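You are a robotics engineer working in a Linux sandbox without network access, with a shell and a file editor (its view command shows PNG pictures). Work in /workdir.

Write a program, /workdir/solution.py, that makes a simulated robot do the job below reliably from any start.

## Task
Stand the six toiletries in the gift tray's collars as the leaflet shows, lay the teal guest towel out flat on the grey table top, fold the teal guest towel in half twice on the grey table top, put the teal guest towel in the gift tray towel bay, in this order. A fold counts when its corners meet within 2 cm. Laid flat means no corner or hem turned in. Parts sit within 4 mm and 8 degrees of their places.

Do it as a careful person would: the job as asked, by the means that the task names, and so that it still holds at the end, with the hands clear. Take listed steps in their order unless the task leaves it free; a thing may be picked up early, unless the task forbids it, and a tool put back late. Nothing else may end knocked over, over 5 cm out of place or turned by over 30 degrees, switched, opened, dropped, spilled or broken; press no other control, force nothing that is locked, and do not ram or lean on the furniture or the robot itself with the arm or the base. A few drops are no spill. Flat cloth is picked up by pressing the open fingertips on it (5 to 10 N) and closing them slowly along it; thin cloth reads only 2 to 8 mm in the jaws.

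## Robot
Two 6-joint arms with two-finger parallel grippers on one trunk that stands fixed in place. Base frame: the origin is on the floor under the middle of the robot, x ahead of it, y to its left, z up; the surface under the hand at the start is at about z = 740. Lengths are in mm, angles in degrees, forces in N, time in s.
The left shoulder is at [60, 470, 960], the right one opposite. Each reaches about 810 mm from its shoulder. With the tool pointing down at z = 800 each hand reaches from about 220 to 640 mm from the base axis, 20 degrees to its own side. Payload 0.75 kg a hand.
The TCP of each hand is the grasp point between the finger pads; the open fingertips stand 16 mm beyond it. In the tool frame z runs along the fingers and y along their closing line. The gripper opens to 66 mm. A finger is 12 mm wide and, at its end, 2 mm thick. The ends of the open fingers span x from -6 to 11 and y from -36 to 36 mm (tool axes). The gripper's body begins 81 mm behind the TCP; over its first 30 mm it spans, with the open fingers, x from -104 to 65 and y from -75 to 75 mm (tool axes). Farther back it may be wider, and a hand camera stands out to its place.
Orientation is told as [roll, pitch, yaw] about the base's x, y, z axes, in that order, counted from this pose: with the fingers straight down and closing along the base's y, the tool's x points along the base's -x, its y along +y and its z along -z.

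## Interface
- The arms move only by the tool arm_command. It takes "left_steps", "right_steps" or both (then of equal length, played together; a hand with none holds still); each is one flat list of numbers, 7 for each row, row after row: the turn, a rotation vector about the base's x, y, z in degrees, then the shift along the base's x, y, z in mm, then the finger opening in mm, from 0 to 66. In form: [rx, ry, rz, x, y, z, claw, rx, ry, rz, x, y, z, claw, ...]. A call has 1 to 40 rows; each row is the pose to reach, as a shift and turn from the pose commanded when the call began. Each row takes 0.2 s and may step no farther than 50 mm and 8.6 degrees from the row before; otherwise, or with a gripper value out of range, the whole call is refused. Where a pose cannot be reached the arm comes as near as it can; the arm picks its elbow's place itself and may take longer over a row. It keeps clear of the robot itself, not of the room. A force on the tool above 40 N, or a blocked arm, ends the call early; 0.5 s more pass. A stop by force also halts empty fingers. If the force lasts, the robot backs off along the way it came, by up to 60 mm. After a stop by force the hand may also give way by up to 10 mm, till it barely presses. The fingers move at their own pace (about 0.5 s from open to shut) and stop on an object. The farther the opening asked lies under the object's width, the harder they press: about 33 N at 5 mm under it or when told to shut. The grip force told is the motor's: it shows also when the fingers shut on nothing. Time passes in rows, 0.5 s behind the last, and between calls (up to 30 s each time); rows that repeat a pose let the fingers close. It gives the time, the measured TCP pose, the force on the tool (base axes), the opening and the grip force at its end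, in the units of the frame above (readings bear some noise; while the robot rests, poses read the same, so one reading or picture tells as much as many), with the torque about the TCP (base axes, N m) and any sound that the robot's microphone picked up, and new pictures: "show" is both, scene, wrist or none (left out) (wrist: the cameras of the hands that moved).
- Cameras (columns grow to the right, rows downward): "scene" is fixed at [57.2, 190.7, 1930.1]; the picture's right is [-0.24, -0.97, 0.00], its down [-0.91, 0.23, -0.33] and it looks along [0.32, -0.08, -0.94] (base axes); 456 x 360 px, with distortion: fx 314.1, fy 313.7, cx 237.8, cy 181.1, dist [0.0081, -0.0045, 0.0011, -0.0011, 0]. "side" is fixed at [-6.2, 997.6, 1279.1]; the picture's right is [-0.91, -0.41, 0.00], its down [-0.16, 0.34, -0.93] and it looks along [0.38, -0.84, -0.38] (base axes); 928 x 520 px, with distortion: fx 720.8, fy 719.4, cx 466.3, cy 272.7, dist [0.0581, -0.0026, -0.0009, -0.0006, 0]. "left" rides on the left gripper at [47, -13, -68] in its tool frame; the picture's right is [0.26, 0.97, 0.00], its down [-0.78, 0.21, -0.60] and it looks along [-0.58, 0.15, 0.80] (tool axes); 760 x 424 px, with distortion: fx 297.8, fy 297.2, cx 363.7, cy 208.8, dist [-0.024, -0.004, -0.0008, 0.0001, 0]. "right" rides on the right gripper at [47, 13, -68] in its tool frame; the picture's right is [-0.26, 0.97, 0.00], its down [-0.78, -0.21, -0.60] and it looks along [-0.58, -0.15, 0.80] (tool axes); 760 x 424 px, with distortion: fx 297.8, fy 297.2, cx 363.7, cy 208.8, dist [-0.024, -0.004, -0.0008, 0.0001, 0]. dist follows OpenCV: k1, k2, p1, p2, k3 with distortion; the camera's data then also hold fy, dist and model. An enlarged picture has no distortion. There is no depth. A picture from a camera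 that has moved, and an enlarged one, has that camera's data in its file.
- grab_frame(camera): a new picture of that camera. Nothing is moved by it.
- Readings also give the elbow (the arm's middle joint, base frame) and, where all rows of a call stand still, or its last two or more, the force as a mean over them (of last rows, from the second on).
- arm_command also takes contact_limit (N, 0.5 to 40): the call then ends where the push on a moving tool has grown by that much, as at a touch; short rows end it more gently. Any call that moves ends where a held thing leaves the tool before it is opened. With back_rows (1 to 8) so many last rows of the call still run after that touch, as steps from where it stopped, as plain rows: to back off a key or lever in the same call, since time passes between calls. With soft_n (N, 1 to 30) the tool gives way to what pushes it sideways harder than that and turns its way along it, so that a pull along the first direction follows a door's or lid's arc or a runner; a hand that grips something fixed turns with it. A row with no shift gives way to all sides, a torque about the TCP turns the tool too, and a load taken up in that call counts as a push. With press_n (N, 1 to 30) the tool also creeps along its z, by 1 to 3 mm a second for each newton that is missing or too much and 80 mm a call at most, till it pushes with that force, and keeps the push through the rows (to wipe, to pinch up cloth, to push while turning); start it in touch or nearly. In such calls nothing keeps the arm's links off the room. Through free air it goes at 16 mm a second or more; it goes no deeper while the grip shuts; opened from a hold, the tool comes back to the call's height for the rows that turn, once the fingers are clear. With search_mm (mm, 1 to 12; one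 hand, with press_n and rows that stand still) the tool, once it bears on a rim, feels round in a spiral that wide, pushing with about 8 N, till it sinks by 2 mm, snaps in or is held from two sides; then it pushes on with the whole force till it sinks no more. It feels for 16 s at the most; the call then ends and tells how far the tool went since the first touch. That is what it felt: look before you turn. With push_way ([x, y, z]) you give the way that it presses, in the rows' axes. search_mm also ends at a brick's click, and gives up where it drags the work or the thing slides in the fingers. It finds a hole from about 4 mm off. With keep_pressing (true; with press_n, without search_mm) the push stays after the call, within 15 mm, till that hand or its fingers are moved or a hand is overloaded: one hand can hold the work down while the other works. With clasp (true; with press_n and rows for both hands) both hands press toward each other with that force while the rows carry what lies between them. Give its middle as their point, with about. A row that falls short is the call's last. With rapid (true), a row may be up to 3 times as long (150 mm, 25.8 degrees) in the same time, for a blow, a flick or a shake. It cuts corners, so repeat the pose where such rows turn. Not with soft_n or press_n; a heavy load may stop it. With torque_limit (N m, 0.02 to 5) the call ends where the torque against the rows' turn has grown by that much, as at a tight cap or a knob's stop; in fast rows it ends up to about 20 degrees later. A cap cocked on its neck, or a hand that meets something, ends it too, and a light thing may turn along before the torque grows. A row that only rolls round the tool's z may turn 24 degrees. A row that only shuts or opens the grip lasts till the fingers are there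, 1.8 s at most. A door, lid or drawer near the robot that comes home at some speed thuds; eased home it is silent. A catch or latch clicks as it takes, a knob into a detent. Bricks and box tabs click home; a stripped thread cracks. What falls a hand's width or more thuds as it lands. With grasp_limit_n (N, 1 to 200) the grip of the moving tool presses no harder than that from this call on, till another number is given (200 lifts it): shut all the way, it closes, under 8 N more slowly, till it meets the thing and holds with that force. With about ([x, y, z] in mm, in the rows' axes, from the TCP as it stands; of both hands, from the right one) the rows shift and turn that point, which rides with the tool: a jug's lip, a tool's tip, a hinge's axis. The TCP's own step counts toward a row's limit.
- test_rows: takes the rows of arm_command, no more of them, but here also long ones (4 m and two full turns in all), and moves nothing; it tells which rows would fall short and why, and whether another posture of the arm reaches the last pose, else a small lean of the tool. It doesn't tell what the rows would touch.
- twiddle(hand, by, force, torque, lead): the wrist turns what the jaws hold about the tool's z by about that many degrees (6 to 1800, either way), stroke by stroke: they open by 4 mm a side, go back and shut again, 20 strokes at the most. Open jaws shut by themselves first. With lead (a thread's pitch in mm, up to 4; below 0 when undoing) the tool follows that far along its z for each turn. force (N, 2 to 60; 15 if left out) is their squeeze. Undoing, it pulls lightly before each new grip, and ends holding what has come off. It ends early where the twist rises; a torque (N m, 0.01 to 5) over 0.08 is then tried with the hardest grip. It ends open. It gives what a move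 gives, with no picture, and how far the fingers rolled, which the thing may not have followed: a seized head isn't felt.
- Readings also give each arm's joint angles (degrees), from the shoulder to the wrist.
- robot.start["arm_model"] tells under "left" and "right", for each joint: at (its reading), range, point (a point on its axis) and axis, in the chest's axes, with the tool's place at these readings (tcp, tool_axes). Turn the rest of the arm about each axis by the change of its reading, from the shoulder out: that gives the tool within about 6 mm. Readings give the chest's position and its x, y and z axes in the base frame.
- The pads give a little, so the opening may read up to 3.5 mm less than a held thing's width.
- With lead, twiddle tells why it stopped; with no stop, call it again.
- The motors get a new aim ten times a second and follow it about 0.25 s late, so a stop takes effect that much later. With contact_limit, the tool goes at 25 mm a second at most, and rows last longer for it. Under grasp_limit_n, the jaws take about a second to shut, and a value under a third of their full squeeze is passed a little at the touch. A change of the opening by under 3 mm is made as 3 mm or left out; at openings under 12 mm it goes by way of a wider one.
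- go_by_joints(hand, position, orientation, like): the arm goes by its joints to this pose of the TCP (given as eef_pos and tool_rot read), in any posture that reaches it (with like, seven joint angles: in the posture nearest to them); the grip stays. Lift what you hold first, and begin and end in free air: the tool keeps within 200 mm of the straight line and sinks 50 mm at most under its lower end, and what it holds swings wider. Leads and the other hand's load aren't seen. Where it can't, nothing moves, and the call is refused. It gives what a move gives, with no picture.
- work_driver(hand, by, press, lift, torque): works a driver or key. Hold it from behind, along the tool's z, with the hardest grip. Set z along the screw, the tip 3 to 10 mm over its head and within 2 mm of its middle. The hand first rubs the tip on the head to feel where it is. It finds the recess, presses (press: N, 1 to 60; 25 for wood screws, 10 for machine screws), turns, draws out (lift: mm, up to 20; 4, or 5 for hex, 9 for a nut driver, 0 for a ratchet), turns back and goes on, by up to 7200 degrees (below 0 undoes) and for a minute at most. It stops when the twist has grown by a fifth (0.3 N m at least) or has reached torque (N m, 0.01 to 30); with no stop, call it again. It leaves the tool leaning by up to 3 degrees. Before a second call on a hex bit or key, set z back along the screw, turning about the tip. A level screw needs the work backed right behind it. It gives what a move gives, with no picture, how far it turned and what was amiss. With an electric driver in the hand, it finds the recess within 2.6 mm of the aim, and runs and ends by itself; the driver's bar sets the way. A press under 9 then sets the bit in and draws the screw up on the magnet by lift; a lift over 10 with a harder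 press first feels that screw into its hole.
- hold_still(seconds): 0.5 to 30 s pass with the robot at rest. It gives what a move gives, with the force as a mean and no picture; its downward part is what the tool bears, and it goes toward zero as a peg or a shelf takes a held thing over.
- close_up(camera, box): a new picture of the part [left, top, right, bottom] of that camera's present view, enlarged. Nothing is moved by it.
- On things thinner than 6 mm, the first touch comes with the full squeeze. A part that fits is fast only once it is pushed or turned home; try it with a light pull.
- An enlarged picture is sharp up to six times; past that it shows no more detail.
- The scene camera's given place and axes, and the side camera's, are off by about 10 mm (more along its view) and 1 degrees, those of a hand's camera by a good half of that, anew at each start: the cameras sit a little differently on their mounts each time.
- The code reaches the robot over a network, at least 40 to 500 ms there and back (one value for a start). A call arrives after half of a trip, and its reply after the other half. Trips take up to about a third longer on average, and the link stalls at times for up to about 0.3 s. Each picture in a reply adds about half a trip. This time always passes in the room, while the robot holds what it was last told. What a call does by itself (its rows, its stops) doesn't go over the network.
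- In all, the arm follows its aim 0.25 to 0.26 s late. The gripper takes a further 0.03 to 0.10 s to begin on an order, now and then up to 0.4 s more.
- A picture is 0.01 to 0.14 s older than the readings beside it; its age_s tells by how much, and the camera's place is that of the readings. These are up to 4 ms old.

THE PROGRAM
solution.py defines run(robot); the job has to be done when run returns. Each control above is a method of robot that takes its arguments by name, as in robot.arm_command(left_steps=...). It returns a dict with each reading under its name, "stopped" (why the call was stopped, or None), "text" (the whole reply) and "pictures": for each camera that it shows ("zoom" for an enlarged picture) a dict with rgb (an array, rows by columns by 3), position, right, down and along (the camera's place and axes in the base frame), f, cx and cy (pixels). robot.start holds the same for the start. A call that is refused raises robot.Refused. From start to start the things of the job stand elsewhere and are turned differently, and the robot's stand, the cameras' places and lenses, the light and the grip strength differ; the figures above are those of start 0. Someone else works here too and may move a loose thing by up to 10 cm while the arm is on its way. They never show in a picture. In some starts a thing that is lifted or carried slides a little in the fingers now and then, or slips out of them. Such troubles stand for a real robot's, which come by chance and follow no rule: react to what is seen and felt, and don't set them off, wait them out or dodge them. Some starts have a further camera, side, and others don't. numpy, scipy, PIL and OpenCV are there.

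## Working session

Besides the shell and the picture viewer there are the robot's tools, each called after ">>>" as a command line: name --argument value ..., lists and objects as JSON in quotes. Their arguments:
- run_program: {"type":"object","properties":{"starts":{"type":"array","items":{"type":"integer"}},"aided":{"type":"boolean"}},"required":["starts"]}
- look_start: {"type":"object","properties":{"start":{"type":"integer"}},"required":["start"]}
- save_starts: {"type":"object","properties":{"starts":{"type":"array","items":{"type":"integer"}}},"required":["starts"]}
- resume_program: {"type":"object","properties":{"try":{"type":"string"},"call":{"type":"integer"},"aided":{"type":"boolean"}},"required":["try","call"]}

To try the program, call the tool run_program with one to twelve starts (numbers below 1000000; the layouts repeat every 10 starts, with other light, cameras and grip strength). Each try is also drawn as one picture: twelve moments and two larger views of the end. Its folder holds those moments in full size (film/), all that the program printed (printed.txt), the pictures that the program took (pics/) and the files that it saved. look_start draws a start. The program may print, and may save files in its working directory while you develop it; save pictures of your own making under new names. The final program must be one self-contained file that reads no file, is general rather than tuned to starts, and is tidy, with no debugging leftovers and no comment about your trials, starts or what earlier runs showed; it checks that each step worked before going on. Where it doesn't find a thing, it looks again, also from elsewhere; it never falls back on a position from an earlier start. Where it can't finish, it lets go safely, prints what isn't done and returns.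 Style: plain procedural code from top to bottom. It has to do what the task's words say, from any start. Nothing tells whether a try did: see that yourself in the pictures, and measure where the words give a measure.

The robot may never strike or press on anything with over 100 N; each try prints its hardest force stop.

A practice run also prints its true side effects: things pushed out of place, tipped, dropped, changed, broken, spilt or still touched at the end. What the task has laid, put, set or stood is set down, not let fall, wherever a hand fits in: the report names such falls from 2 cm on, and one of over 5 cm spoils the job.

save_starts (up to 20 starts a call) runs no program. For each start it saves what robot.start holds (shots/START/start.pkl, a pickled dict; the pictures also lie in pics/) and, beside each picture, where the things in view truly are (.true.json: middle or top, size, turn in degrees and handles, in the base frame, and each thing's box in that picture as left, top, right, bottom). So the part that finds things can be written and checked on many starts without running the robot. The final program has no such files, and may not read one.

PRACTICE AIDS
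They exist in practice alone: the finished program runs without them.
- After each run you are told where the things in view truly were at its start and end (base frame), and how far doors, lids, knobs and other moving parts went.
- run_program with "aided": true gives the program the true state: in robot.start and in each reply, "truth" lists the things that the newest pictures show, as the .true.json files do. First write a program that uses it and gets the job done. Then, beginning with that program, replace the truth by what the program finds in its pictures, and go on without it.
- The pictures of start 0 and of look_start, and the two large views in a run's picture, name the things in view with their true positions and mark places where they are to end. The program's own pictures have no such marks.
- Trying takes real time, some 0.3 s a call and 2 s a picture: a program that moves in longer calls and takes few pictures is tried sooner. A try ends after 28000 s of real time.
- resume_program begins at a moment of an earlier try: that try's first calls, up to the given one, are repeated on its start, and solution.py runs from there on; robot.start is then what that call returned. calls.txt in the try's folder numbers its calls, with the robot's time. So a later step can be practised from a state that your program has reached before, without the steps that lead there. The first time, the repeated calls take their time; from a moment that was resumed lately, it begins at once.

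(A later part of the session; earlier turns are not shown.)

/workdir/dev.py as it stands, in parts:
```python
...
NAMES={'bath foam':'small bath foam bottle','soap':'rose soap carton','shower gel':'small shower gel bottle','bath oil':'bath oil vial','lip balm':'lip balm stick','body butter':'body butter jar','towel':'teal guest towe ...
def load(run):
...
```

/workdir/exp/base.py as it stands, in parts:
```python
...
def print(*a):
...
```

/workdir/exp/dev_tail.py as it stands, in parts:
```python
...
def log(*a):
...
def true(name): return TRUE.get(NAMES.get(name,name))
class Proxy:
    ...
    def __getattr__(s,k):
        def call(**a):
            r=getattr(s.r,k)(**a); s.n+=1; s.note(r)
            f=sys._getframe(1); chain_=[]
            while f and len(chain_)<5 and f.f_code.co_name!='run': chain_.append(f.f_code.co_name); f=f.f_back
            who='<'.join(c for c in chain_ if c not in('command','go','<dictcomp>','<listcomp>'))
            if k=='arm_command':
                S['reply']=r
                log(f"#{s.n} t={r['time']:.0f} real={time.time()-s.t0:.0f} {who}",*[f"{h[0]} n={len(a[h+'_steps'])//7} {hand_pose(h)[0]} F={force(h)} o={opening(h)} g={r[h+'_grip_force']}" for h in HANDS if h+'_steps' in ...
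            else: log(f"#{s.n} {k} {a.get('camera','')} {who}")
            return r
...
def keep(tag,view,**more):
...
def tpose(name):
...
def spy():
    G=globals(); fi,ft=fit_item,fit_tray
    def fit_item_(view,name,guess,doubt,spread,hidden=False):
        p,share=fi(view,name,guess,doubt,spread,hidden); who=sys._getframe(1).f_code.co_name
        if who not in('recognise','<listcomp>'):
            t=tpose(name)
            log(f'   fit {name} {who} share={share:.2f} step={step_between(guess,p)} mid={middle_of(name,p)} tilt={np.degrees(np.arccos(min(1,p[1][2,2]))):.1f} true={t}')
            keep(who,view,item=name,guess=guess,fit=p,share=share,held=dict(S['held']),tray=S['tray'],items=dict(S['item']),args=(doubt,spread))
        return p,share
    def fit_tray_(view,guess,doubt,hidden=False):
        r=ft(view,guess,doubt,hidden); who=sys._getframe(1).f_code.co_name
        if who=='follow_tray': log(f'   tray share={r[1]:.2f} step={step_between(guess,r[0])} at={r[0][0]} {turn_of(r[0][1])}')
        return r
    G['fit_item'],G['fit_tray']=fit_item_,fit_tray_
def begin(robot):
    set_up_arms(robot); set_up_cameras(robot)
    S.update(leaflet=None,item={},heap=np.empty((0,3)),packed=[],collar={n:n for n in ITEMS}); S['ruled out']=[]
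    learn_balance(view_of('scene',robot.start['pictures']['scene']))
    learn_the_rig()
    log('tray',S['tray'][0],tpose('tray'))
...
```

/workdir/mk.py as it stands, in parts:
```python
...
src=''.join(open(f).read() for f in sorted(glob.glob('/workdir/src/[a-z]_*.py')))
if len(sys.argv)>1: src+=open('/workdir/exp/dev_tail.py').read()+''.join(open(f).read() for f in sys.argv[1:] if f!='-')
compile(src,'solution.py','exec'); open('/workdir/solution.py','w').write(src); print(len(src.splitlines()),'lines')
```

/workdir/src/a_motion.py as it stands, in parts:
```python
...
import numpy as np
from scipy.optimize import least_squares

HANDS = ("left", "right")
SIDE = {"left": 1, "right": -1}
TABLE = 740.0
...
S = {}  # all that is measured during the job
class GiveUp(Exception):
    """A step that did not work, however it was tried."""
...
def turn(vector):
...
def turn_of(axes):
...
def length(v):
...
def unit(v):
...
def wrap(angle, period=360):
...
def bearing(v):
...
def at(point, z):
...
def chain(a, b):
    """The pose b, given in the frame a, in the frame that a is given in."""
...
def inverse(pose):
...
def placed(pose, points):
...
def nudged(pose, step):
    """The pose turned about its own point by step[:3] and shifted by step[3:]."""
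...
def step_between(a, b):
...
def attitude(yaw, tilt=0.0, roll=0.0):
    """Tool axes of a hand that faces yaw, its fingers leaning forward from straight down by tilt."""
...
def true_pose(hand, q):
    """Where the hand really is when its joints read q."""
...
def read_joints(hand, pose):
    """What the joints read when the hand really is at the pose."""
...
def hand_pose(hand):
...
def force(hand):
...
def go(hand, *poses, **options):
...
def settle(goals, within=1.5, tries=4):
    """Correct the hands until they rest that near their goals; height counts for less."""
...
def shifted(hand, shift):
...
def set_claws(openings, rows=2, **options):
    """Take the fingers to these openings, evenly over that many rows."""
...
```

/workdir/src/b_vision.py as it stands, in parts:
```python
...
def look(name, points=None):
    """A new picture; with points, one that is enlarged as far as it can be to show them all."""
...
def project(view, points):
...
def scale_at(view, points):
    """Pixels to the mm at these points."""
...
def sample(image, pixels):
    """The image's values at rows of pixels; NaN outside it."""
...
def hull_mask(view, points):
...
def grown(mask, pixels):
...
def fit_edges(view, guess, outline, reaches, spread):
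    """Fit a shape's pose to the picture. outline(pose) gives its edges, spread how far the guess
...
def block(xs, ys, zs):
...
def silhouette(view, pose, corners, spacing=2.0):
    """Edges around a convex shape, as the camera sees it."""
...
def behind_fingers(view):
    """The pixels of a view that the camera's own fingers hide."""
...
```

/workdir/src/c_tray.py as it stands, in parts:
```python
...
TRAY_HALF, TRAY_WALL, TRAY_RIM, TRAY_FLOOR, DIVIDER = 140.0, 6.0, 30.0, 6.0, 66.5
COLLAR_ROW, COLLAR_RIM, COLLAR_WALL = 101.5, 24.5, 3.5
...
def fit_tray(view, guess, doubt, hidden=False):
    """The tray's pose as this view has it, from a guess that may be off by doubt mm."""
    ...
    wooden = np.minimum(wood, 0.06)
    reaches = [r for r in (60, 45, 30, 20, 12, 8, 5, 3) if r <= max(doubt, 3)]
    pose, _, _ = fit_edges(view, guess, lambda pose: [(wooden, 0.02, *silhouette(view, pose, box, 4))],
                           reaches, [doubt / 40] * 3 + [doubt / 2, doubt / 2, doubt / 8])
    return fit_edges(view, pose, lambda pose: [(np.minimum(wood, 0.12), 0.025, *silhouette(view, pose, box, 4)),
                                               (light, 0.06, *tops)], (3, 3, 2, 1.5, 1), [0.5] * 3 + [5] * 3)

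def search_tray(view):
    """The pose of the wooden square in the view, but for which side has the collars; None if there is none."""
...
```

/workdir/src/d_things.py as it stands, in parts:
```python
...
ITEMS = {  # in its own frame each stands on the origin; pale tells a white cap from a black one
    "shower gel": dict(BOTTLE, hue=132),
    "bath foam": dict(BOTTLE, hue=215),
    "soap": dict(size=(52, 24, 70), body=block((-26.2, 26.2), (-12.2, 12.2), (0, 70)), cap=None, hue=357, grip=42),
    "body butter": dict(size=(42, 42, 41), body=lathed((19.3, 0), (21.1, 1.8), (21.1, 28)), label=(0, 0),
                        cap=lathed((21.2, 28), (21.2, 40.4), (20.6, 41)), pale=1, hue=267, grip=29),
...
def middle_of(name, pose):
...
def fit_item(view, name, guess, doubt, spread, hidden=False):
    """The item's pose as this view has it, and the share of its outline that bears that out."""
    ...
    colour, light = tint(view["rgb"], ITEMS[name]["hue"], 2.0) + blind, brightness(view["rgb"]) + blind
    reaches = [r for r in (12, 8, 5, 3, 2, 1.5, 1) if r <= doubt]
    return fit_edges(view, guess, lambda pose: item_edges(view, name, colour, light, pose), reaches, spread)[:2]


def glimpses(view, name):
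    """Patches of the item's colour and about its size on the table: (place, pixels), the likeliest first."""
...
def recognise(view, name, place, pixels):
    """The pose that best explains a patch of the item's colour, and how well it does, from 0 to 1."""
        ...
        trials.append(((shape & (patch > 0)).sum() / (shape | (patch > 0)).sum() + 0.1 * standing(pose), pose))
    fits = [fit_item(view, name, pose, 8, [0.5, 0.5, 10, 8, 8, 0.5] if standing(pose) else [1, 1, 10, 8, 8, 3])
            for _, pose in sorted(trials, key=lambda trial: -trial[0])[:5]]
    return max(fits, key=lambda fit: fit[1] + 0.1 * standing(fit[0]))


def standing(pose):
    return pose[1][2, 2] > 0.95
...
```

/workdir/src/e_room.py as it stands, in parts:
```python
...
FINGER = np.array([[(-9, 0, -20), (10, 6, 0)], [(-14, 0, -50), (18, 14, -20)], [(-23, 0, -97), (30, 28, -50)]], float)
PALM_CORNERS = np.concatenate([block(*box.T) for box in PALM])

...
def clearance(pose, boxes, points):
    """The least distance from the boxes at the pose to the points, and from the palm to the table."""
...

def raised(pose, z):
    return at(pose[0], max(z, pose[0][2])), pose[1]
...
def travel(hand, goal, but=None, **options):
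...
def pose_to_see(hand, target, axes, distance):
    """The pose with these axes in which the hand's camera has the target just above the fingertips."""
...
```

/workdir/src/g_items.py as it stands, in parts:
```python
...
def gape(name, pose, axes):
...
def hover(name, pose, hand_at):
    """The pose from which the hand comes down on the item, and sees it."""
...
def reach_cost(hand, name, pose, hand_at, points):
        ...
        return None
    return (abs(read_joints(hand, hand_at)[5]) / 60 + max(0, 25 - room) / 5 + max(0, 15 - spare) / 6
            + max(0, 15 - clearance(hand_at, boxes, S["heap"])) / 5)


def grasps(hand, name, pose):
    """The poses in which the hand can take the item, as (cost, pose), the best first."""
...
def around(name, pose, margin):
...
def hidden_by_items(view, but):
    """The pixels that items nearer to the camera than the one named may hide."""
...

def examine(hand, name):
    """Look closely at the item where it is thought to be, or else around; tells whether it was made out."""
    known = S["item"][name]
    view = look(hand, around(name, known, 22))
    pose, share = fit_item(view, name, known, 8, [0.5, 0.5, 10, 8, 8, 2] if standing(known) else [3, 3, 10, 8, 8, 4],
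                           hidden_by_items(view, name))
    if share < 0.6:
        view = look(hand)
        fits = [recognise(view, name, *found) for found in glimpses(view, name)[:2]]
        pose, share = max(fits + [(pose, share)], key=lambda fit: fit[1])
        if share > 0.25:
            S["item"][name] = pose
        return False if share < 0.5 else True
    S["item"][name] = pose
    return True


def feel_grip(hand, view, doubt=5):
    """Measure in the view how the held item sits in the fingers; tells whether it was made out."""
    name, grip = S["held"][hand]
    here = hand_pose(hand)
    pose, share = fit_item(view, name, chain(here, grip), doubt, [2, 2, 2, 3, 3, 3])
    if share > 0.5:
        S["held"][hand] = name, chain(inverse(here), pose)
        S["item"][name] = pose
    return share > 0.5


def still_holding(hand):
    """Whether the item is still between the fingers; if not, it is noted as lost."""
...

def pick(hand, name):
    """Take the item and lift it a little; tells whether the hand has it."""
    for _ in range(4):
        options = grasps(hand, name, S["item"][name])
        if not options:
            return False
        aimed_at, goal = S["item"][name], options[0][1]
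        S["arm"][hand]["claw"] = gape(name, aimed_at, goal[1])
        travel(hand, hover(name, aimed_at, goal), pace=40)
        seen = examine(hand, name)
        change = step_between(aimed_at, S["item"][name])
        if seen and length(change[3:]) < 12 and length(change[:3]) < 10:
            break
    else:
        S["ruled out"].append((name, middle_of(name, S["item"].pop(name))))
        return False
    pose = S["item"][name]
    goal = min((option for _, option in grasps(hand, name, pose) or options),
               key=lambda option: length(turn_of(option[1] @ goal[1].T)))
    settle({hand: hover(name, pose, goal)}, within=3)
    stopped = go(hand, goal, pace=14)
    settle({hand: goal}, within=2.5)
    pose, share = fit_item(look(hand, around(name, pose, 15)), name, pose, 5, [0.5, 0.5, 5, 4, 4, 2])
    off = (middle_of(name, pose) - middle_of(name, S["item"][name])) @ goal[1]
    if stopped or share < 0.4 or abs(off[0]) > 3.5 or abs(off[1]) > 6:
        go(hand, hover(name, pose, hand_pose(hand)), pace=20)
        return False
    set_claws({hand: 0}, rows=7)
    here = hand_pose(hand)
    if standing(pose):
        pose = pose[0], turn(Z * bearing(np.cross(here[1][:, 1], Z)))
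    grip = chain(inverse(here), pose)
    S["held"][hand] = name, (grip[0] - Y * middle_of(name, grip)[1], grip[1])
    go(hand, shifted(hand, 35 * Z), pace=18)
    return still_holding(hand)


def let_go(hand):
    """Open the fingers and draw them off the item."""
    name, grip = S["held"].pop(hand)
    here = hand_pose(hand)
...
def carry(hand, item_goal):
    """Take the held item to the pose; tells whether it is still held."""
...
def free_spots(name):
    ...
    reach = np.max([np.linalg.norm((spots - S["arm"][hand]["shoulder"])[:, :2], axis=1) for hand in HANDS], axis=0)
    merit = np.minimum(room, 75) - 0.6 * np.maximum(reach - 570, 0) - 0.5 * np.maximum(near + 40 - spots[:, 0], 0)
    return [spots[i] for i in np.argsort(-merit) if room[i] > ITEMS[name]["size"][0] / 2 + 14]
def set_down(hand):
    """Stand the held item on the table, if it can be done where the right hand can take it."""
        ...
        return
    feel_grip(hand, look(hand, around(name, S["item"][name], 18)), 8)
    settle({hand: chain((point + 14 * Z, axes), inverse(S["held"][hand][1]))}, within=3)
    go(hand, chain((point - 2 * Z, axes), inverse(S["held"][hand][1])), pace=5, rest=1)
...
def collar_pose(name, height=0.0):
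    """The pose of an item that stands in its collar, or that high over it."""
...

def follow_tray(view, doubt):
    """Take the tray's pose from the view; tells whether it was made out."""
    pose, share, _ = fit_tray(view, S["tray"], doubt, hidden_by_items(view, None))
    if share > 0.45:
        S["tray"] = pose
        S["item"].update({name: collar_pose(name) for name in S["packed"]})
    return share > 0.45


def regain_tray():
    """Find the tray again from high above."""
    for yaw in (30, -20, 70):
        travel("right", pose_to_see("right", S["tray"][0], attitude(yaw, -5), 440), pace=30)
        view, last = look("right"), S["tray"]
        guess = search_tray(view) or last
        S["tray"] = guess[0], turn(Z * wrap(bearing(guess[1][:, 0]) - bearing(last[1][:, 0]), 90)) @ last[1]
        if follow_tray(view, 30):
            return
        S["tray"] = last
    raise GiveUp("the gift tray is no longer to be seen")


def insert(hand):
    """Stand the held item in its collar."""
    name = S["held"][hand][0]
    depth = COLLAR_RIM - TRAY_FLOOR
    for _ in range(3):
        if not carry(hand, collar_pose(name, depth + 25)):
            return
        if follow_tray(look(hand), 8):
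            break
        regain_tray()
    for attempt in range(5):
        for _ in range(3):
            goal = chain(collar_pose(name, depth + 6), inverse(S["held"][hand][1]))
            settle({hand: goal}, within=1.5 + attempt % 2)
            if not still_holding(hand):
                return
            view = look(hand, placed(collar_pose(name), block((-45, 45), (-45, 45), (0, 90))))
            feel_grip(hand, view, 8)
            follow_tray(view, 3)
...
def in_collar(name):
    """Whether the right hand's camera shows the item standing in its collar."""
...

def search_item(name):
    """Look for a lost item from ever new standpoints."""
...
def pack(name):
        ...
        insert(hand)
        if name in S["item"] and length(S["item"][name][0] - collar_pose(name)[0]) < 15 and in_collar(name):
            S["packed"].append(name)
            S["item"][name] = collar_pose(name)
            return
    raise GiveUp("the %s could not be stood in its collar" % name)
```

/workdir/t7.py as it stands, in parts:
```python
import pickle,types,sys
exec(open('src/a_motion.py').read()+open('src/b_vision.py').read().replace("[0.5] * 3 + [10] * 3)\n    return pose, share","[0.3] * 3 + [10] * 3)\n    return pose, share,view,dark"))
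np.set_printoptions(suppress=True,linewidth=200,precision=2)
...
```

```bash
cd /workdir && cat > t24.py <<'E'
exec(open('dev.py').read())
from scipy.spatial import ConvexHull
def markings(view,name,pose):
    scale=float(scale_at(view,middle_of(name,pose)))
    image=np.log(view['rgb']+15).astype(np.float32)
    detail=np.tanh(8*(cv2.GaussianBlur(image,(0,0),0.5*scale)-cv2.GaussianBlur(image,(0,0),1.2*scale)))
    detail[grown(behind_fingers(view),1.5*scale)]=np.nan
    return detail
def face_of(view,name,pose):
    item,rng=ITEMS[name],np.random.default_rng(0); eye=placed(inverse(pose),view['pose'][0]); out=[]
    for part in ('body','cap'):
        if item[part] is None: continue
        hull=ConvexHull(item[part]); tri=item[part][hull.simplices]
        area=np.linalg.norm(np.cross(tri[:,1]-tri[:,0],tri[:,2]-tri[:,0]),axis=1)/2
        pick_=rng.choice(len(tri),int(area.sum()/1.5),p=area/area.sum())
        pts=np.einsum('ij,ijk->ik',rng.dirichlet((1,1,1),len(pick_)),tri[pick_])
        px=np.round(project(view,placed(pose,pts))).astype(int); px=np.clip(px,0,view['size']-1)
        scale=float(scale_at(view,middle_of(name,pose)))
        whole=hull_mask(view,placed(pose,item['body']))
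        cap=hull_mask(view,placed(pose,item['cap'])) if item['cap'] is not None else whole&False
        ok=~grown(~(whole|cap),2.5*scale)
        if part=='body': ok&=~cap
        out.append(pts[(np.sum(unit(eye-pts)*hull.equations[pick_,:3],1)>0.1)&ok[px[:,1],px[:,0]]])
    pts=np.concatenate(out); val=sample(markings(view,name,pose),project(view,placed(pose,pts))[None])[0]
    good=~np.isnan(val).any(1); pts,val=pts[good],val[good]
    o=np.argsort(-np.abs(val).sum(1))[:500]
    return pts[o],val[o]
def track(view,name,guess,hand_at,face):
    pts,val=face; image=markings(view,name,guess); pivot=hand_at[0]-6*hand_at[1][:,2]; across=hand_at[1][:,1]
    def posed(v):
        t=turn(across*v[0]); return pivot+t@(guess[0]-pivot)+v[1]*np.cross(across,Z)+v[2]*Z,t@guess[1]
    best=np.zeros(3)
    for steps,counts in (((2,1,1),(14,7,12)),((.5,.25,.25),(5,6,6))):
        trials=best+block(*(s*np.arange(-c,c+1) for s,c in zip(steps,counts)))
        now=np.nan_to_num(sample(image,project(view,np.array([placed(posed(v),pts) for v in trials]))))
        match=(now*val).sum((1,2))/np.sqrt(np.square(now).sum((1,2))*np.square(val).sum()+1e-9)
        i=(match-PRI*np.minimum(np.linalg.norm(trials*[.7,1,.3],axis=1),6)).argmax(); best=trials[i]
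    return posed(best),match[i],best
if __name__=='__main__':
  for PRI in (0.015,):
   errs=[]
   for run in ('009_start0','009_start4','009_start7','009_start9'):
    K=load(run); last=None
    for k in K:
        if k['tag']=='pick': ref=k; first=None
        if k['tag']=='feel_grip' and k['name']=='right' and k['fit'][0][1]<-200 and (first is None or k['truth'][NAMES[k['item']]]['tilt']>5):
            last=n=k['item']; T=k['truth']; tt=T[NAMES['tray']]; it=T[NAMES[n]]
            S['tray']=k['tray']; S['item']=k['items']; S['held']=k['held']
            tp=(at(tt['centre'],TABLE),turn(Z*(tt['yaw']+90)))
            want=placed(inverse(tp),np.array(it['centre']))
            hid=hidden_by_items(k,None); p,sh,f=fit_tray(k,k['tray'],3,hid)
            h=true_pose('right',k['q']); t0=time.time()
            first=first or k['held']['right'][1]
            rp=ref['fit'][0],turn(Z*bearing(np.cross(true_pose('right',ref['q'])[1][:,1],Z)))
            if n=='soap' and (rp[1].T@ref['fit'][1])[0,0]**2>.8: rp=rp[0],ref['fit'][1]@turn(Z*180*((rp[1].T@ref['fit'][1])[0,0]<0))
            g=chain(h,first)
            q,s,b=track(k,n,g,h,face_of(ref,n,rp))
            e=placed(inverse(p),middle_of(n,q))-want
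            if sh>.75: errs.append(e)
            print(run[-6:],k['n'],f'{n:12}','guess',placed(inverse(p),middle_of(n,g))-want,'fit',e,b,round(s,2),round(sh,2),it['tilt'],round(np.degrees(np.arccos(q[1][2,2])),1),round(time.time()-t0,1))
   print(np.mean(errs,0),np.std(errs,0))
E
python3 t24.py
```

```text
start0 76 shower gel   guess [-0.48 -0.8   5.61] fit [-0.48 -0.69  2.07] [-1.   0.  -3.5] 0.88 0.92 1 0.5 1.6
start0 125 shower gel   guess [-0.8  -1.05  4.76] fit [-0.8  -0.11  2.93] [-1.5   0.75 -1.75] 0.83 0.93 1 1.3 1.1
start0 158 bath foam    guess [-1.1  -0.84  0.44] fit [-1.1  -0.15  2.39] [-1.   0.5  2. ] 0.76 0.93 1 0.5 1.2
start0 198 soap         guess [-0.38  2.19  4.04] fit [-0.38  2.32  0.77] [-0.5   0.   -3.25] 0.84 0.88 0 0.6 1.1
start4 61 shower gel   guess [-0.42  1.56  1.29] fit [-0.45  2.87 -1.2 ] [ 1.5  1.5 -2.5] 0.78 0.92 0 1.6 1.4
start4 94 bath foam    guess [-0.54 -0.58  0.83] fit [-0.51 -1.18  3.68] [-3. -1.  3.] 0.61 0.94 0 3.2 1.0
start4 111 bath foam    guess [  0.86 -25.82  -1.27] fit [  0.72 -22.91  -0.08] [20.    5.25 -0.25] 0.68 0.4 20 19.8 1.4
start4 118 bath foam    guess [ -2.09 -22.83  -2.23] fit [ -2.28 -20.27  -0.44] [21.    5.    0.25] 0.66 0.4 20 20.7 1.1
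start4 152 soap         guess [ -0.54 -16.98  -0.13] fit [ -0.52 -15.08   0.64] [0.5  2.   0.75] 0.86 0.47 0 0.7 1.4
start4 164 soap         guess [-1.32 -0.87 -2.64] fit [-1.24  0.79  2.19] [-12.5  -1.    5. ] 0.68 0.96 14 13.6 1.1
start4 166 soap         guess [-0.85 -1.03 -1.39] fit [-0.82  1.12  2.83] [-12.5  -0.5   4.5] 0.7 0.88 11 11.4 1.5
start4 174 soap         guess [-0.35 -3.97 -2.59] fit [ -0.46  -5.13 -15.44] [-10.    -3.25 -12.5 ] 0.47 0.82 22 6.8 1.0
start4 182 soap         guess [ 0.1  -3.59 -3.25] fit [ -0.03  -7.59 -15.61] [ -2.5   -4.5  -12.25] 0.48 0.83 25 1.9 1.4
start4 188 soap         guess [-0.28 -4.19 -3.6 ] fit [ -0.43  -7.16 -17.17] [ -1.5   -3.25 -13.5 ] 0.43 0.83 27 3.1 1.1
start4 213 soap         guess [-0.63  2.34 -0.66] fit [-0.61  2.74  0.6 ] [0.5  0.5  1.25] 0.92 0.89 0 0.6 1.5
start4 250 body butter  guess [0.01 0.8  0.36] fit [0.01 1.16 0.86] [0.5 0.5 0.5] 0.93 0.83 0 0.9 1.0
start4 283 lip balm     guess [0.27 0.77 1.43] fit [0.27 1.67 1.17] [-0.5   0.75 -0.25] 0.42 0.83 1 1.1 1.5
start4 324 bath oil     guess [ 0.58 -0.06  1.29] fit [ 0.59 -0.26  2.26] [-1.   -0.25  1.  ] 0.8 0.73 1 1.8 1.1
start7 78 shower gel   guess [-0.89  0.09  1.57] fit [-0.89  0.1   1.07] [ 0.   0.  -0.5] 0.91 0.93 1 0.2 1.2
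start7 97 bath foam    guess [-0.03 -0.91  1.  ] fit [-0.02 -1.85  1.2 ] [-0.5  -1.    0.25] 0.82 0.91 1 0.4 1.2
start7 140 soap         guess [-0.64  0.14  0.25] fit [-0.65 -1.36 -0.01] [ 0.   -1.5  -0.25] 0.88 1.0 1 0.7 1.0
start7 184 body butter  guess [-1.11  0.21  1.27] fit [-1.1  -0.04  0.77] [ 0.   -0.25 -0.5 ] 0.93 0.94 1 0.4 1.2
start7 206 lip balm     guess [-1.17  4.98  1.76] fit [-1.16  3.38  1.28] [ 1.   -1.25 -0.5 ] 0.69 0.74 1 1.2 1.0
start9 64 shower gel   guess [-0.99  0.16  1.35] fit [-0.99  0.15  1.55] [-2.  0.  0.] 0.72 0.93 0 2.1 1.1
start9 100 bath foam    guess [-0.88  0.39  2.21] fit [-0.88  0.46  2.19] [-0.5  0.   0. ] 0.9 0.95 0 0.8 1.0
start9 111 bath foam    guess [  0.13 -13.73   0.48] fit [  0.13 -12.92  -0.41] [13.   2.5 -1.5] 0.73 0.44 16 16.9 1.1
start9 113 bath foam    guess [ -0.21 -14.67   0.86] fit [ -0.17 -13.7   -0.31] [13.5   2.75 -1.75] 0.74 0.43 14 15.6 1.0
start9 119 bath foam    guess [-0.79 -9.66  1.24] fit [-0.74 -8.88  0.3 ] [13.   2.5 -1.5] 0.74 0.39 15 15.5 1.2
start9 127 bath foam    guess [-0.37 -7.89  1.29] fit [-0.32 -6.8   0.02] [12.5   2.75 -1.75] 0.78 0.41 12 13.3 1.0
start9 161 soap         guess [-1.    0.72  1.6 ] fit [-1.    0.97  1.35] [ 0.    0.25 -0.25] 0.76 0.77 1 0.5 1.1
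start9 182 body butter  guess [-0.73 -0.5   2.41] fit [-0.73 -0.5   2.41] [0. 0. 0.] 0.93 0.79 0 0.3 1.0
start9 202 lip balm     guess [-1.57 -0.16  1.97] fit [-1.57 -0.12  1.93] [-1.   -0.25  0.  ] 0.51 0.75 0 0.8 1.1
start9 306 bath oil     guess [-1.1  -2.24  1.1 ] fit [-1.1  -1.99  0.85] [ 0.    0.25 -0.25] 0.73 0.7 0 0.3 1.0
[-0.65 -0.5  -0.76] [0.43 2.68 6.02]
```

```bash
cd /workdir && python3 - <<'E'
p='src/a_motion.py'; s=open(p).read()
s=s.replace("from scipy.optimize import least_squares\n","from scipy.optimize import least_squares\nfrom scipy.spatial import ConvexHull\n")
open(p,'w').write(s)

p='src/d_things.py'; s=open(p).read()
s=s.replace("""    fits = [fit_item(view, name, pose, 8, [0.5, 0.5, 10, 8, 8, 0.5] if standing(pose) else [1, 1, 10, 8, 8, 3])
            for _, pose in sorted(trials, key=lambda trial: -trial[0])[:5]]
""","""    poses = [pose for _, pose in sorted(trials, key=lambda trial: -trial[0])]
    fits = [fit_item(view, name, pose, 12, [0.5, 0.5, 10, 8, 8, 0.5] if standing(pose) else [1, 1, 10, 8, 8, 3])
            for pose in [pose for pose in poses if standing(pose)][:2] + [pose for pose in poses if not standing(pose)][:3]]
""")
a=s.index("def standing(pose)")
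s=s[:a]+'''def markings(view, scale):
    """The fine detail of a picture of that many pixels to the mm, whatever the light."""
    image = np.log(view["rgb"] + 15).astype(np.float32)
    detail = np.tanh(8 * (cv2.GaussianBlur(image, (0, 0), 0.5 * scale) - cv2.GaussianBlur(image, (0, 0), 1.2 * scale)))
    detail[grown(behind_fingers(view), 1.5 * scale)] = np.nan
    return detail


def face_of(view, name, pose):
    """The best marked points on the side of the item that the view shows, and how they look."""
    parts = [part for part in (ITEMS[name]["cap"], ITEMS[name]["body"]) if part is not None]
    scale, eye = float(scale_at(view, middle_of(name, pose))), placed(inverse(pose), view["pose"][0])
    masks = [hull_mask(view, placed(pose, part)) for part in parts]
    free, dice, points = ~grown(~np.any(masks, axis=0), 2.5 * scale), np.random.default_rng(0), []
    for part, mask in zip(parts, masks):
        hull = ConvexHull(part)
        facets = part[hull.simplices]
        areas = np.linalg.norm(np.cross(facets[:, 1] - facets[:, 0], facets[:, 2] - facets[:, 0]), axis=1)
        drawn = dice.choice(len(facets), int(areas.sum() / 3), p=areas / areas.sum())
        spots = np.einsum("ij,ijk->ik", dice.dirichlet((1, 1, 1), len(drawn)), facets[drawn])
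        u, v = np.clip(np.round(project(view, placed(pose, spots))).astype(int), 0, view["size"] - 1).T
        points.append(spots[(np.sum(unit(eye - spots) * hull.equations[drawn, :3], 1) > 0.1) & free[v, u]])
        free &= ~mask
    points = np.concatenate(points + [np.zeros((1, 3))])
    looks = np.nan_to_num(sample(markings(view, scale), project(view, placed(pose, points))[None])[0])
    best = np.argsort(-np.abs(looks).sum(1))[:500]
    return points[best], looks[best]


def track_face(view, name, guess, face, hand_at):
    """The pose of a held item that may have slid or turned between the pads, and how well its face matches."""
    points, looks = face
    image = markings(view, float(scale_at(view, middle_of(name, guess))))
    pivot, across = hand_at[0] - 6 * hand_at[1][:, 2], hand_at[1][:, 1]

    def slid(angle, aside, up):
        axes = turn(across * angle)
        return pivot + axes @ (guess[0] - pivot) + aside * np.cross(across, Z) + up * Z, axes @ guess[1]

    best = np.zeros(3)
    for steps, counts in (((2, 1, 1), (12, 6, 14)), ((0.5, 0.25, 0.25), (5, 6, 6))):
        trials = best + block(*(step * np.arange(-count, count + 1) for step, count in zip(steps, counts)))
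        now = np.nan_to_num(sample(image, project(view, np.array([placed(slid(*trial), points) for trial in trials]))))
        match = (now * looks).sum((1, 2)) / np.sqrt(np.square(now).sum((1, 2)) * np.square(looks).sum() + 1e-9)
        index = (match - 0.015 * np.minimum(np.linalg.norm(trials * [0.7, 1, 0.3], axis=1), 6)).argmax()
        best = trials[index]
    return slid(*best), match[index]


'''+s[a:]
open(p,'w').write(s)

p='src/e_room.py'; s=open(p).read()
s=s.replace('''def raised(pose, z):''','''def trunk_gap(pose):
    """How far the low parts of the hand and the wrist are in front of the robot's own trunk."""
    points = np.r_[placed(pose, PALM_CORNERS), [placed(pose, -205 * Z) - 50 * X]]
    return points[points[:, 2] < 960, 0].min(initial=400) - TRUNK


def raised(pose, z):''')
s=s.replace("PALM_CORNERS = np","TRUNK = 135.0\nPALM_CORNERS = np")
open(p,'w').write(s)

p='src/g_items.py'; s=open(p).read()
s=s.replace("""    return (abs(read_joints(hand, hand_at)[5]) / 60 + max(0, 25 - room) / 5 + max(0, 15 - spare) / 6
            + max(0, 15 - clearance(hand_at, boxes, S["heap"])) / 5)
""","""    failures = sum(length(step_between(hand_at, other)) < 25 for other in S["failed poses"])
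    return (abs(read_joints(hand, hand_at)[5]) / 60 + max(0, 25 - room) / 5 + max(0, 15 - spare) / 6 + 4 * failures
            + max(0, 15 - clearance(hand_at, boxes, S["heap"])) / 5 + max(0, 15 - trunk_gap(hand_at)) / 8)
""")
a=s.index("def examine"); b=s.index("def still_holding")
s=s[:a]+'''def examine(hand, name):
    """Look closely at the item where it is thought to be, or else around; tells whether it was made out."""
    known = S["item"][name]
    view = look(hand, around(name, known, 22))
    pose, share = fit_item(view, name, known, 8, [0.5, 0.5, 10, 8, 8, 2] if standing(known) else [3, 3, 10, 8, 8, 4],
                           hidden_by_items(view, name))
    if share < 0.55:
        view = look(hand)
        fits = [recognise(view, name, *found) for found in glimpses(view, name)[:2]]
        pose, share = max(fits + [(pose, share)], key=lambda fit: fit[1])
    if share > 0.25:
        S["item"][name] = pose
    return share > 0.45


def feel_grip(hand, view):
    """Measure in the view how the held item now sits in the fingers; tells whether it was made out."""
    name, grip = S["held"][hand]
    here = hand_pose(hand)
    pose, match = track_face(view, name, chain(here, grip), S["face"], here)
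    if match > 0.35:
        S["held"][hand] = name, chain(inverse(here), pose)
        S["item"][name] = pose
    return match > 0.35


'''+s[b:]
a=s.index("def pick("); b=s.index("def let_go")
s=s[:a]+'''def pick(hand, name):
    """Take the item and lift it a little; tells whether the hand has it."""
    for _ in range(4):
        options = grasps(hand, name, S["item"][name])
        if not options:
            return False
        aimed_at, goal = S["item"][name], options[0][1]
        S["arm"][hand]["claw"] = gape(name, aimed_at, goal[1])
        travel(hand, hover(name, aimed_at, goal), pace=40)
        seen = examine(hand, name)
        change = step_between(aimed_at, S["item"][name])
        if seen and length(change[3:]) < 12 and length(change[:2]) < 10:
            break
    else:
        S["ruled out"].append((name, middle_of(name, S["item"].pop(name))))
        return False
    pose = S["item"][name]
    goal = min((option for _, option in grasps(hand, name, pose) or options),
               key=lambda option: length(turn_of(option[1] @ goal[1].T)))
    settle({hand: hover(name, pose, goal)}, within=3)
    stopped = go(hand, goal, pace=14)
    settle({hand: goal}, within=2.5)
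    pose, share = fit_item(look(hand, around(name, pose, 15)), name, pose, 5, [0.3, 0.3, 5, 4, 4, 1])
    off = (middle_of(name, pose) - middle_of(name, S["item"][name])) @ goal[1]
    if stopped or length(hand_pose(hand)[0] - goal[0]) > 7:
        S["failed poses"].append(goal)
    elif share > 0.35 and abs(off[0]) < 3.5 and abs(off[1]) < 6:
        set_claws({hand: 0}, rows=7)
        here = hand_pose(hand)
        if standing(pose):
            pose = pose[0], turn(Z * bearing(np.cross(here[1][:, 1], Z)))
        grip = chain(inverse(here), pose)
        grip = grip[0] - Y * middle_of(name, grip)[1], grip[1]
        S["held"][hand], S["face"] = (name, grip), face_of(look(hand), name, chain(here, grip))
        go(hand, shifted(hand, 35 * Z), pace=18)
        return still_holding(hand)
    go(hand, hover(name, pose, hand_pose(hand)), pace=20)
    return False


'''+s[b:]
s=s.replace("merit = np.minimum(room, 75) - 0.6 * np.maximum(reach - 570, 0) - 0.5 * np.maximum(near + 40 - spots[:, 0], 0)",
 "merit = np.minimum(room, 70) - 0.6 * np.maximum(reach - 590, 0) - 0.5 * np.maximum(max(near + 40, 290) - spots[:, 0], 0)")
s=s.replace("""    feel_grip(hand, look(hand, around(name, S["item"][name], 18)), 8)
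""","""    feel_grip(hand, look(hand))
""")
a=s.index("def follow_tray"); b=s.index("def search_item")
s=s[:a]+'''def follow_tray(view, doubt):
    """Take the tray's pose from the view; tells whether it was made out."""
    hidden = hidden_by_items(view, None)
    pose, share, _ = fit_tray(view, S["tray"], 0, hidden)
    for shift in (0 * Y, 6 * Y, -6 * Y, 14 * Y, -14 * Y):
        if share < 0.88:
            other, other_share, _ = fit_tray(view, chain(S["tray"], (shift, np.eye(3))), doubt, hidden)
            if other_share > share + 0.04:
                pose, share = other, other_share
    if share > 0.58:
        S["tray"] = pose
        S["item"].update({name: collar_pose(name) for name in S["packed"]})
    return share > 0.58


def regain_tray():
    """Find the tray again from high above."""
    for yaw in (30, -20, 70):
        travel("right", pose_to_see("right", S["tray"][0], attitude(yaw, -5), 440), pace=30)
        view, last = look("right"), S["tray"]
        guess = search_tray(view) or last
        S["tray"] = guess[0], turn(Z * wrap(bearing(guess[1][:, 0]) - bearing(last[1][:, 0]), 90)) @ last[1]
        if follow_tray(view, 30):
            return
        S["tray"] = last
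    raise GiveUp("the gift tray is no longer to be seen")


def lower_into_collar(hand, aside):
    """Bring the held item straight down into its collar, or back up if it meets the rim; tells whether it is in."""
    name, grip = S["held"][hand]

    def over_rim(height):
        return chain(chain(collar_pose(name, COLLAR_RIM - TRAY_FLOOR + height), (aside, np.eye(3))), inverse(grip))

    for _ in range(5):
        settle({hand: over_rim(12)}, within=1.2)
        go(hand, over_rim(5), pace=4)
        if length((chain(hand_pose(hand), grip)[0] - chain(over_rim(5), grip)[0])[:2]) < 1.2:
            break
    free = force(hand)[2]
    go(hand, over_rim(-6), pace=4)
    if hand_pose(hand)[0][2] - over_rim(-6)[0][2] < 4 and force(hand)[2] < max(free, 2) + 6:
        go(hand, over_rim(TRAY_FLOOR - COLLAR_RIM - 1), pace=4, rest=1)
        if hand_pose(hand)[0][2] - over_rim(TRAY_FLOOR - COLLAR_RIM)[0][2] < 6:
            return True
    go(hand, over_rim(20), pace=10)
    return False


def insert(hand):
    """Stand the held item in its collar, or else back on the table."""
    name = S["held"][hand][0]
    for aside in (0 * X, 0 * X, 1.8 * X, -1.8 * X, 1.5 * Y, -1.5 * Y):
        if not carry(hand, chain(collar_pose(name, 48), (-30 * X, np.eye(3)))):
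            return
        view, upright = look(hand), S["held"][hand][1]
        if not follow_tray(view, 8):
            regain_tray()
            continue
        if not feel_grip(hand, view) or length(step_between(upright, S["held"][hand][1])[:3]) > 8:
            break
        go(hand, chain(collar_pose(name, 34), inverse(S["held"][hand][1])), pace=12)
        view, tray = look(hand), S["tray"]
        if not still_holding(hand):
            return
        feel_grip(hand, view)
        if not follow_tray(view, 3) or length(S["tray"][0] - tray[0]) > 5:
            continue
        S["tray"] = nudged(tray, step_between(tray, S["tray"]) / 2)
        seated = lower_into_collar(hand, aside)
        if not still_holding(hand):
            return
        if seated:
            let_go(hand)
            return
    set_down(hand)


def seated(view, name):
    """Whether the view shows the item standing in its collar."""
    place = collar_pose(name)
    collar = placed(place, np.r_[ITEMS[name]["body"] * [1.4, 1.4, 0], ITEMS[name]["body"] * [1.4, 1.4, 0] + 19 * Z])
    hidden = hull_mask(view, collar) | hull_mask(view, placed(S["tray"], block((DIVIDER + 4,), (-140, 140), (0, 31))))
    pose, share = fit_item(view, name, place, 3, [1.5, 1.5, 2, 2, 2, 2], hidden)
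    top = Z * ITEMS[name]["size"][2]
    S["debug"] = name, placed(pose, top) - placed(place, top), share
    return share > 0.4 and length(placed(pose, top) - placed(place, top)) < 5


def check_collars(names):
    """Look at the row of collars from over the towel bay, and note which of these items stand in theirs."""
    doubtful = list(names)
    for yaw, distance in ((15, 210), (-15, 240), (35, 190)):
        middle = np.mean([collar_pose(name, 30)[0] for name in doubtful], axis=0)
        axes = attitude(bearing(S["tray"][1][:, 0]) + yaw, 5)
        travel("right", raised(pose_to_see("right", middle, axes, distance), TABLE + 120), pace=30)
        view = look("right")
        if not follow_tray(view, 8):
            regain_tray()
            continue
        doubtful = [name for name in doubtful if not seated(look("right", around(name, collar_pose(name), 15)), name)]
        if not doubtful:
            break
    for name in names:
        if name in S["packed"]:
            S["packed"].remove(name)
        if name not in doubtful:
            S["packed"].append(name)
            S["item"][name] = collar_pose(name)


'''+s[b:]
s=s.replace("""        if name in S["item"] and length(S["item"][name][0] - collar_pose(name)[0]) < 15 and in_collar(name):
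            S["packed"].append(name)
            S["item"][name] = collar_pose(name)
            return
""","""        if name in S["item"] and length(S["item"][name][0] - collar_pose(name)[0]) < 15:
            check_collars([name])
            if name in S["packed"]:
                return
""")
s=s.replace("        seated = lower_into_collar(hand, aside)","        home = lower_into_collar(hand, aside)").replace("        if seated:\n","        if home:\n")
open(p,'w').write(s)

p='src/c_tray.py'; s=open(p).read()
s=s.replace("if r <= max(doubt, 3)]\n    pose, _, _ = fit_edges(view, guess, lambda pose: [(wooden, 0.02, *silhouette(view, pose, box, 4))],\n                           reaches, [doubt / 40] * 3 + [doubt / 2, doubt / 2, doubt / 8])",
"if r <= doubt]\n    pose, _, _ = fit_edges(view, guess, lambda pose: [(wooden, 0.02, *silhouette(view, pose, box, 4))],\n                           reaches, [doubt / 40] * 3 + [doubt / 2, doubt / 2, doubt / 8])")
s=s.replace("(light, 0.06, *tops)], (3, 3, 2, 1.5, 1), [0.5] * 3 + [5] * 3)","(light, 0.06, *tops)], (3, 3, 2, 1.5, 1)[0 if doubt else 2:], [0.5] * 3 + [5] * 3)")
open(p,'w').write(s)

p='exp/dev_tail.py'; s=open(p).read()
s=s.replace("S['ruled out']=[]","S['ruled out']=[]; S['failed poses']=[]")
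s=s.replace("    G['fit_item'],G['fit_tray']=fit_item_,fit_tray_","""    tf=track_face
    def track_face_(view,name,guess,face,hand_at):
        p,m=tf(view,name,guess,face,hand_at); t=tpose(name); tt=true('tray')
        rel=placed(inverse(S['tray']),middle_of(name,p))-placed(inverse((at(tt['centre'],TABLE),turn(Z*(tt['yaw']+90)))),t[:3])
        log(f'   track {name} match={m:.2f} step={step_between(guess,p)} err_rel_tray={rel} true={t}')
        keep('track',view,item=name,guess=guess,fit=p,share=m,held=dict(S['held']),tray=S['tray'],items=dict(S['item']),face=face)
        return p,m
    G['fit_item'],G['fit_tray'],G['track_face']=fit_item_,fit_tray_,track_face_""")
s=s.replace("""at={r[0][0]} {turn_of(r[0][1])}')""","""at={r[0][0]} {turn_of(r[0][1])} true={tpose("tray")}')""")
s=s.replace("r['stopped'] or '',","r['stopped'] or '',[l[:200] for l in r['text'].splitlines() if 'short' in l] or '',")
open(p,'w').write(s)
E
python3 mk.py exp/e5.py
```

```text
1546 lines
```

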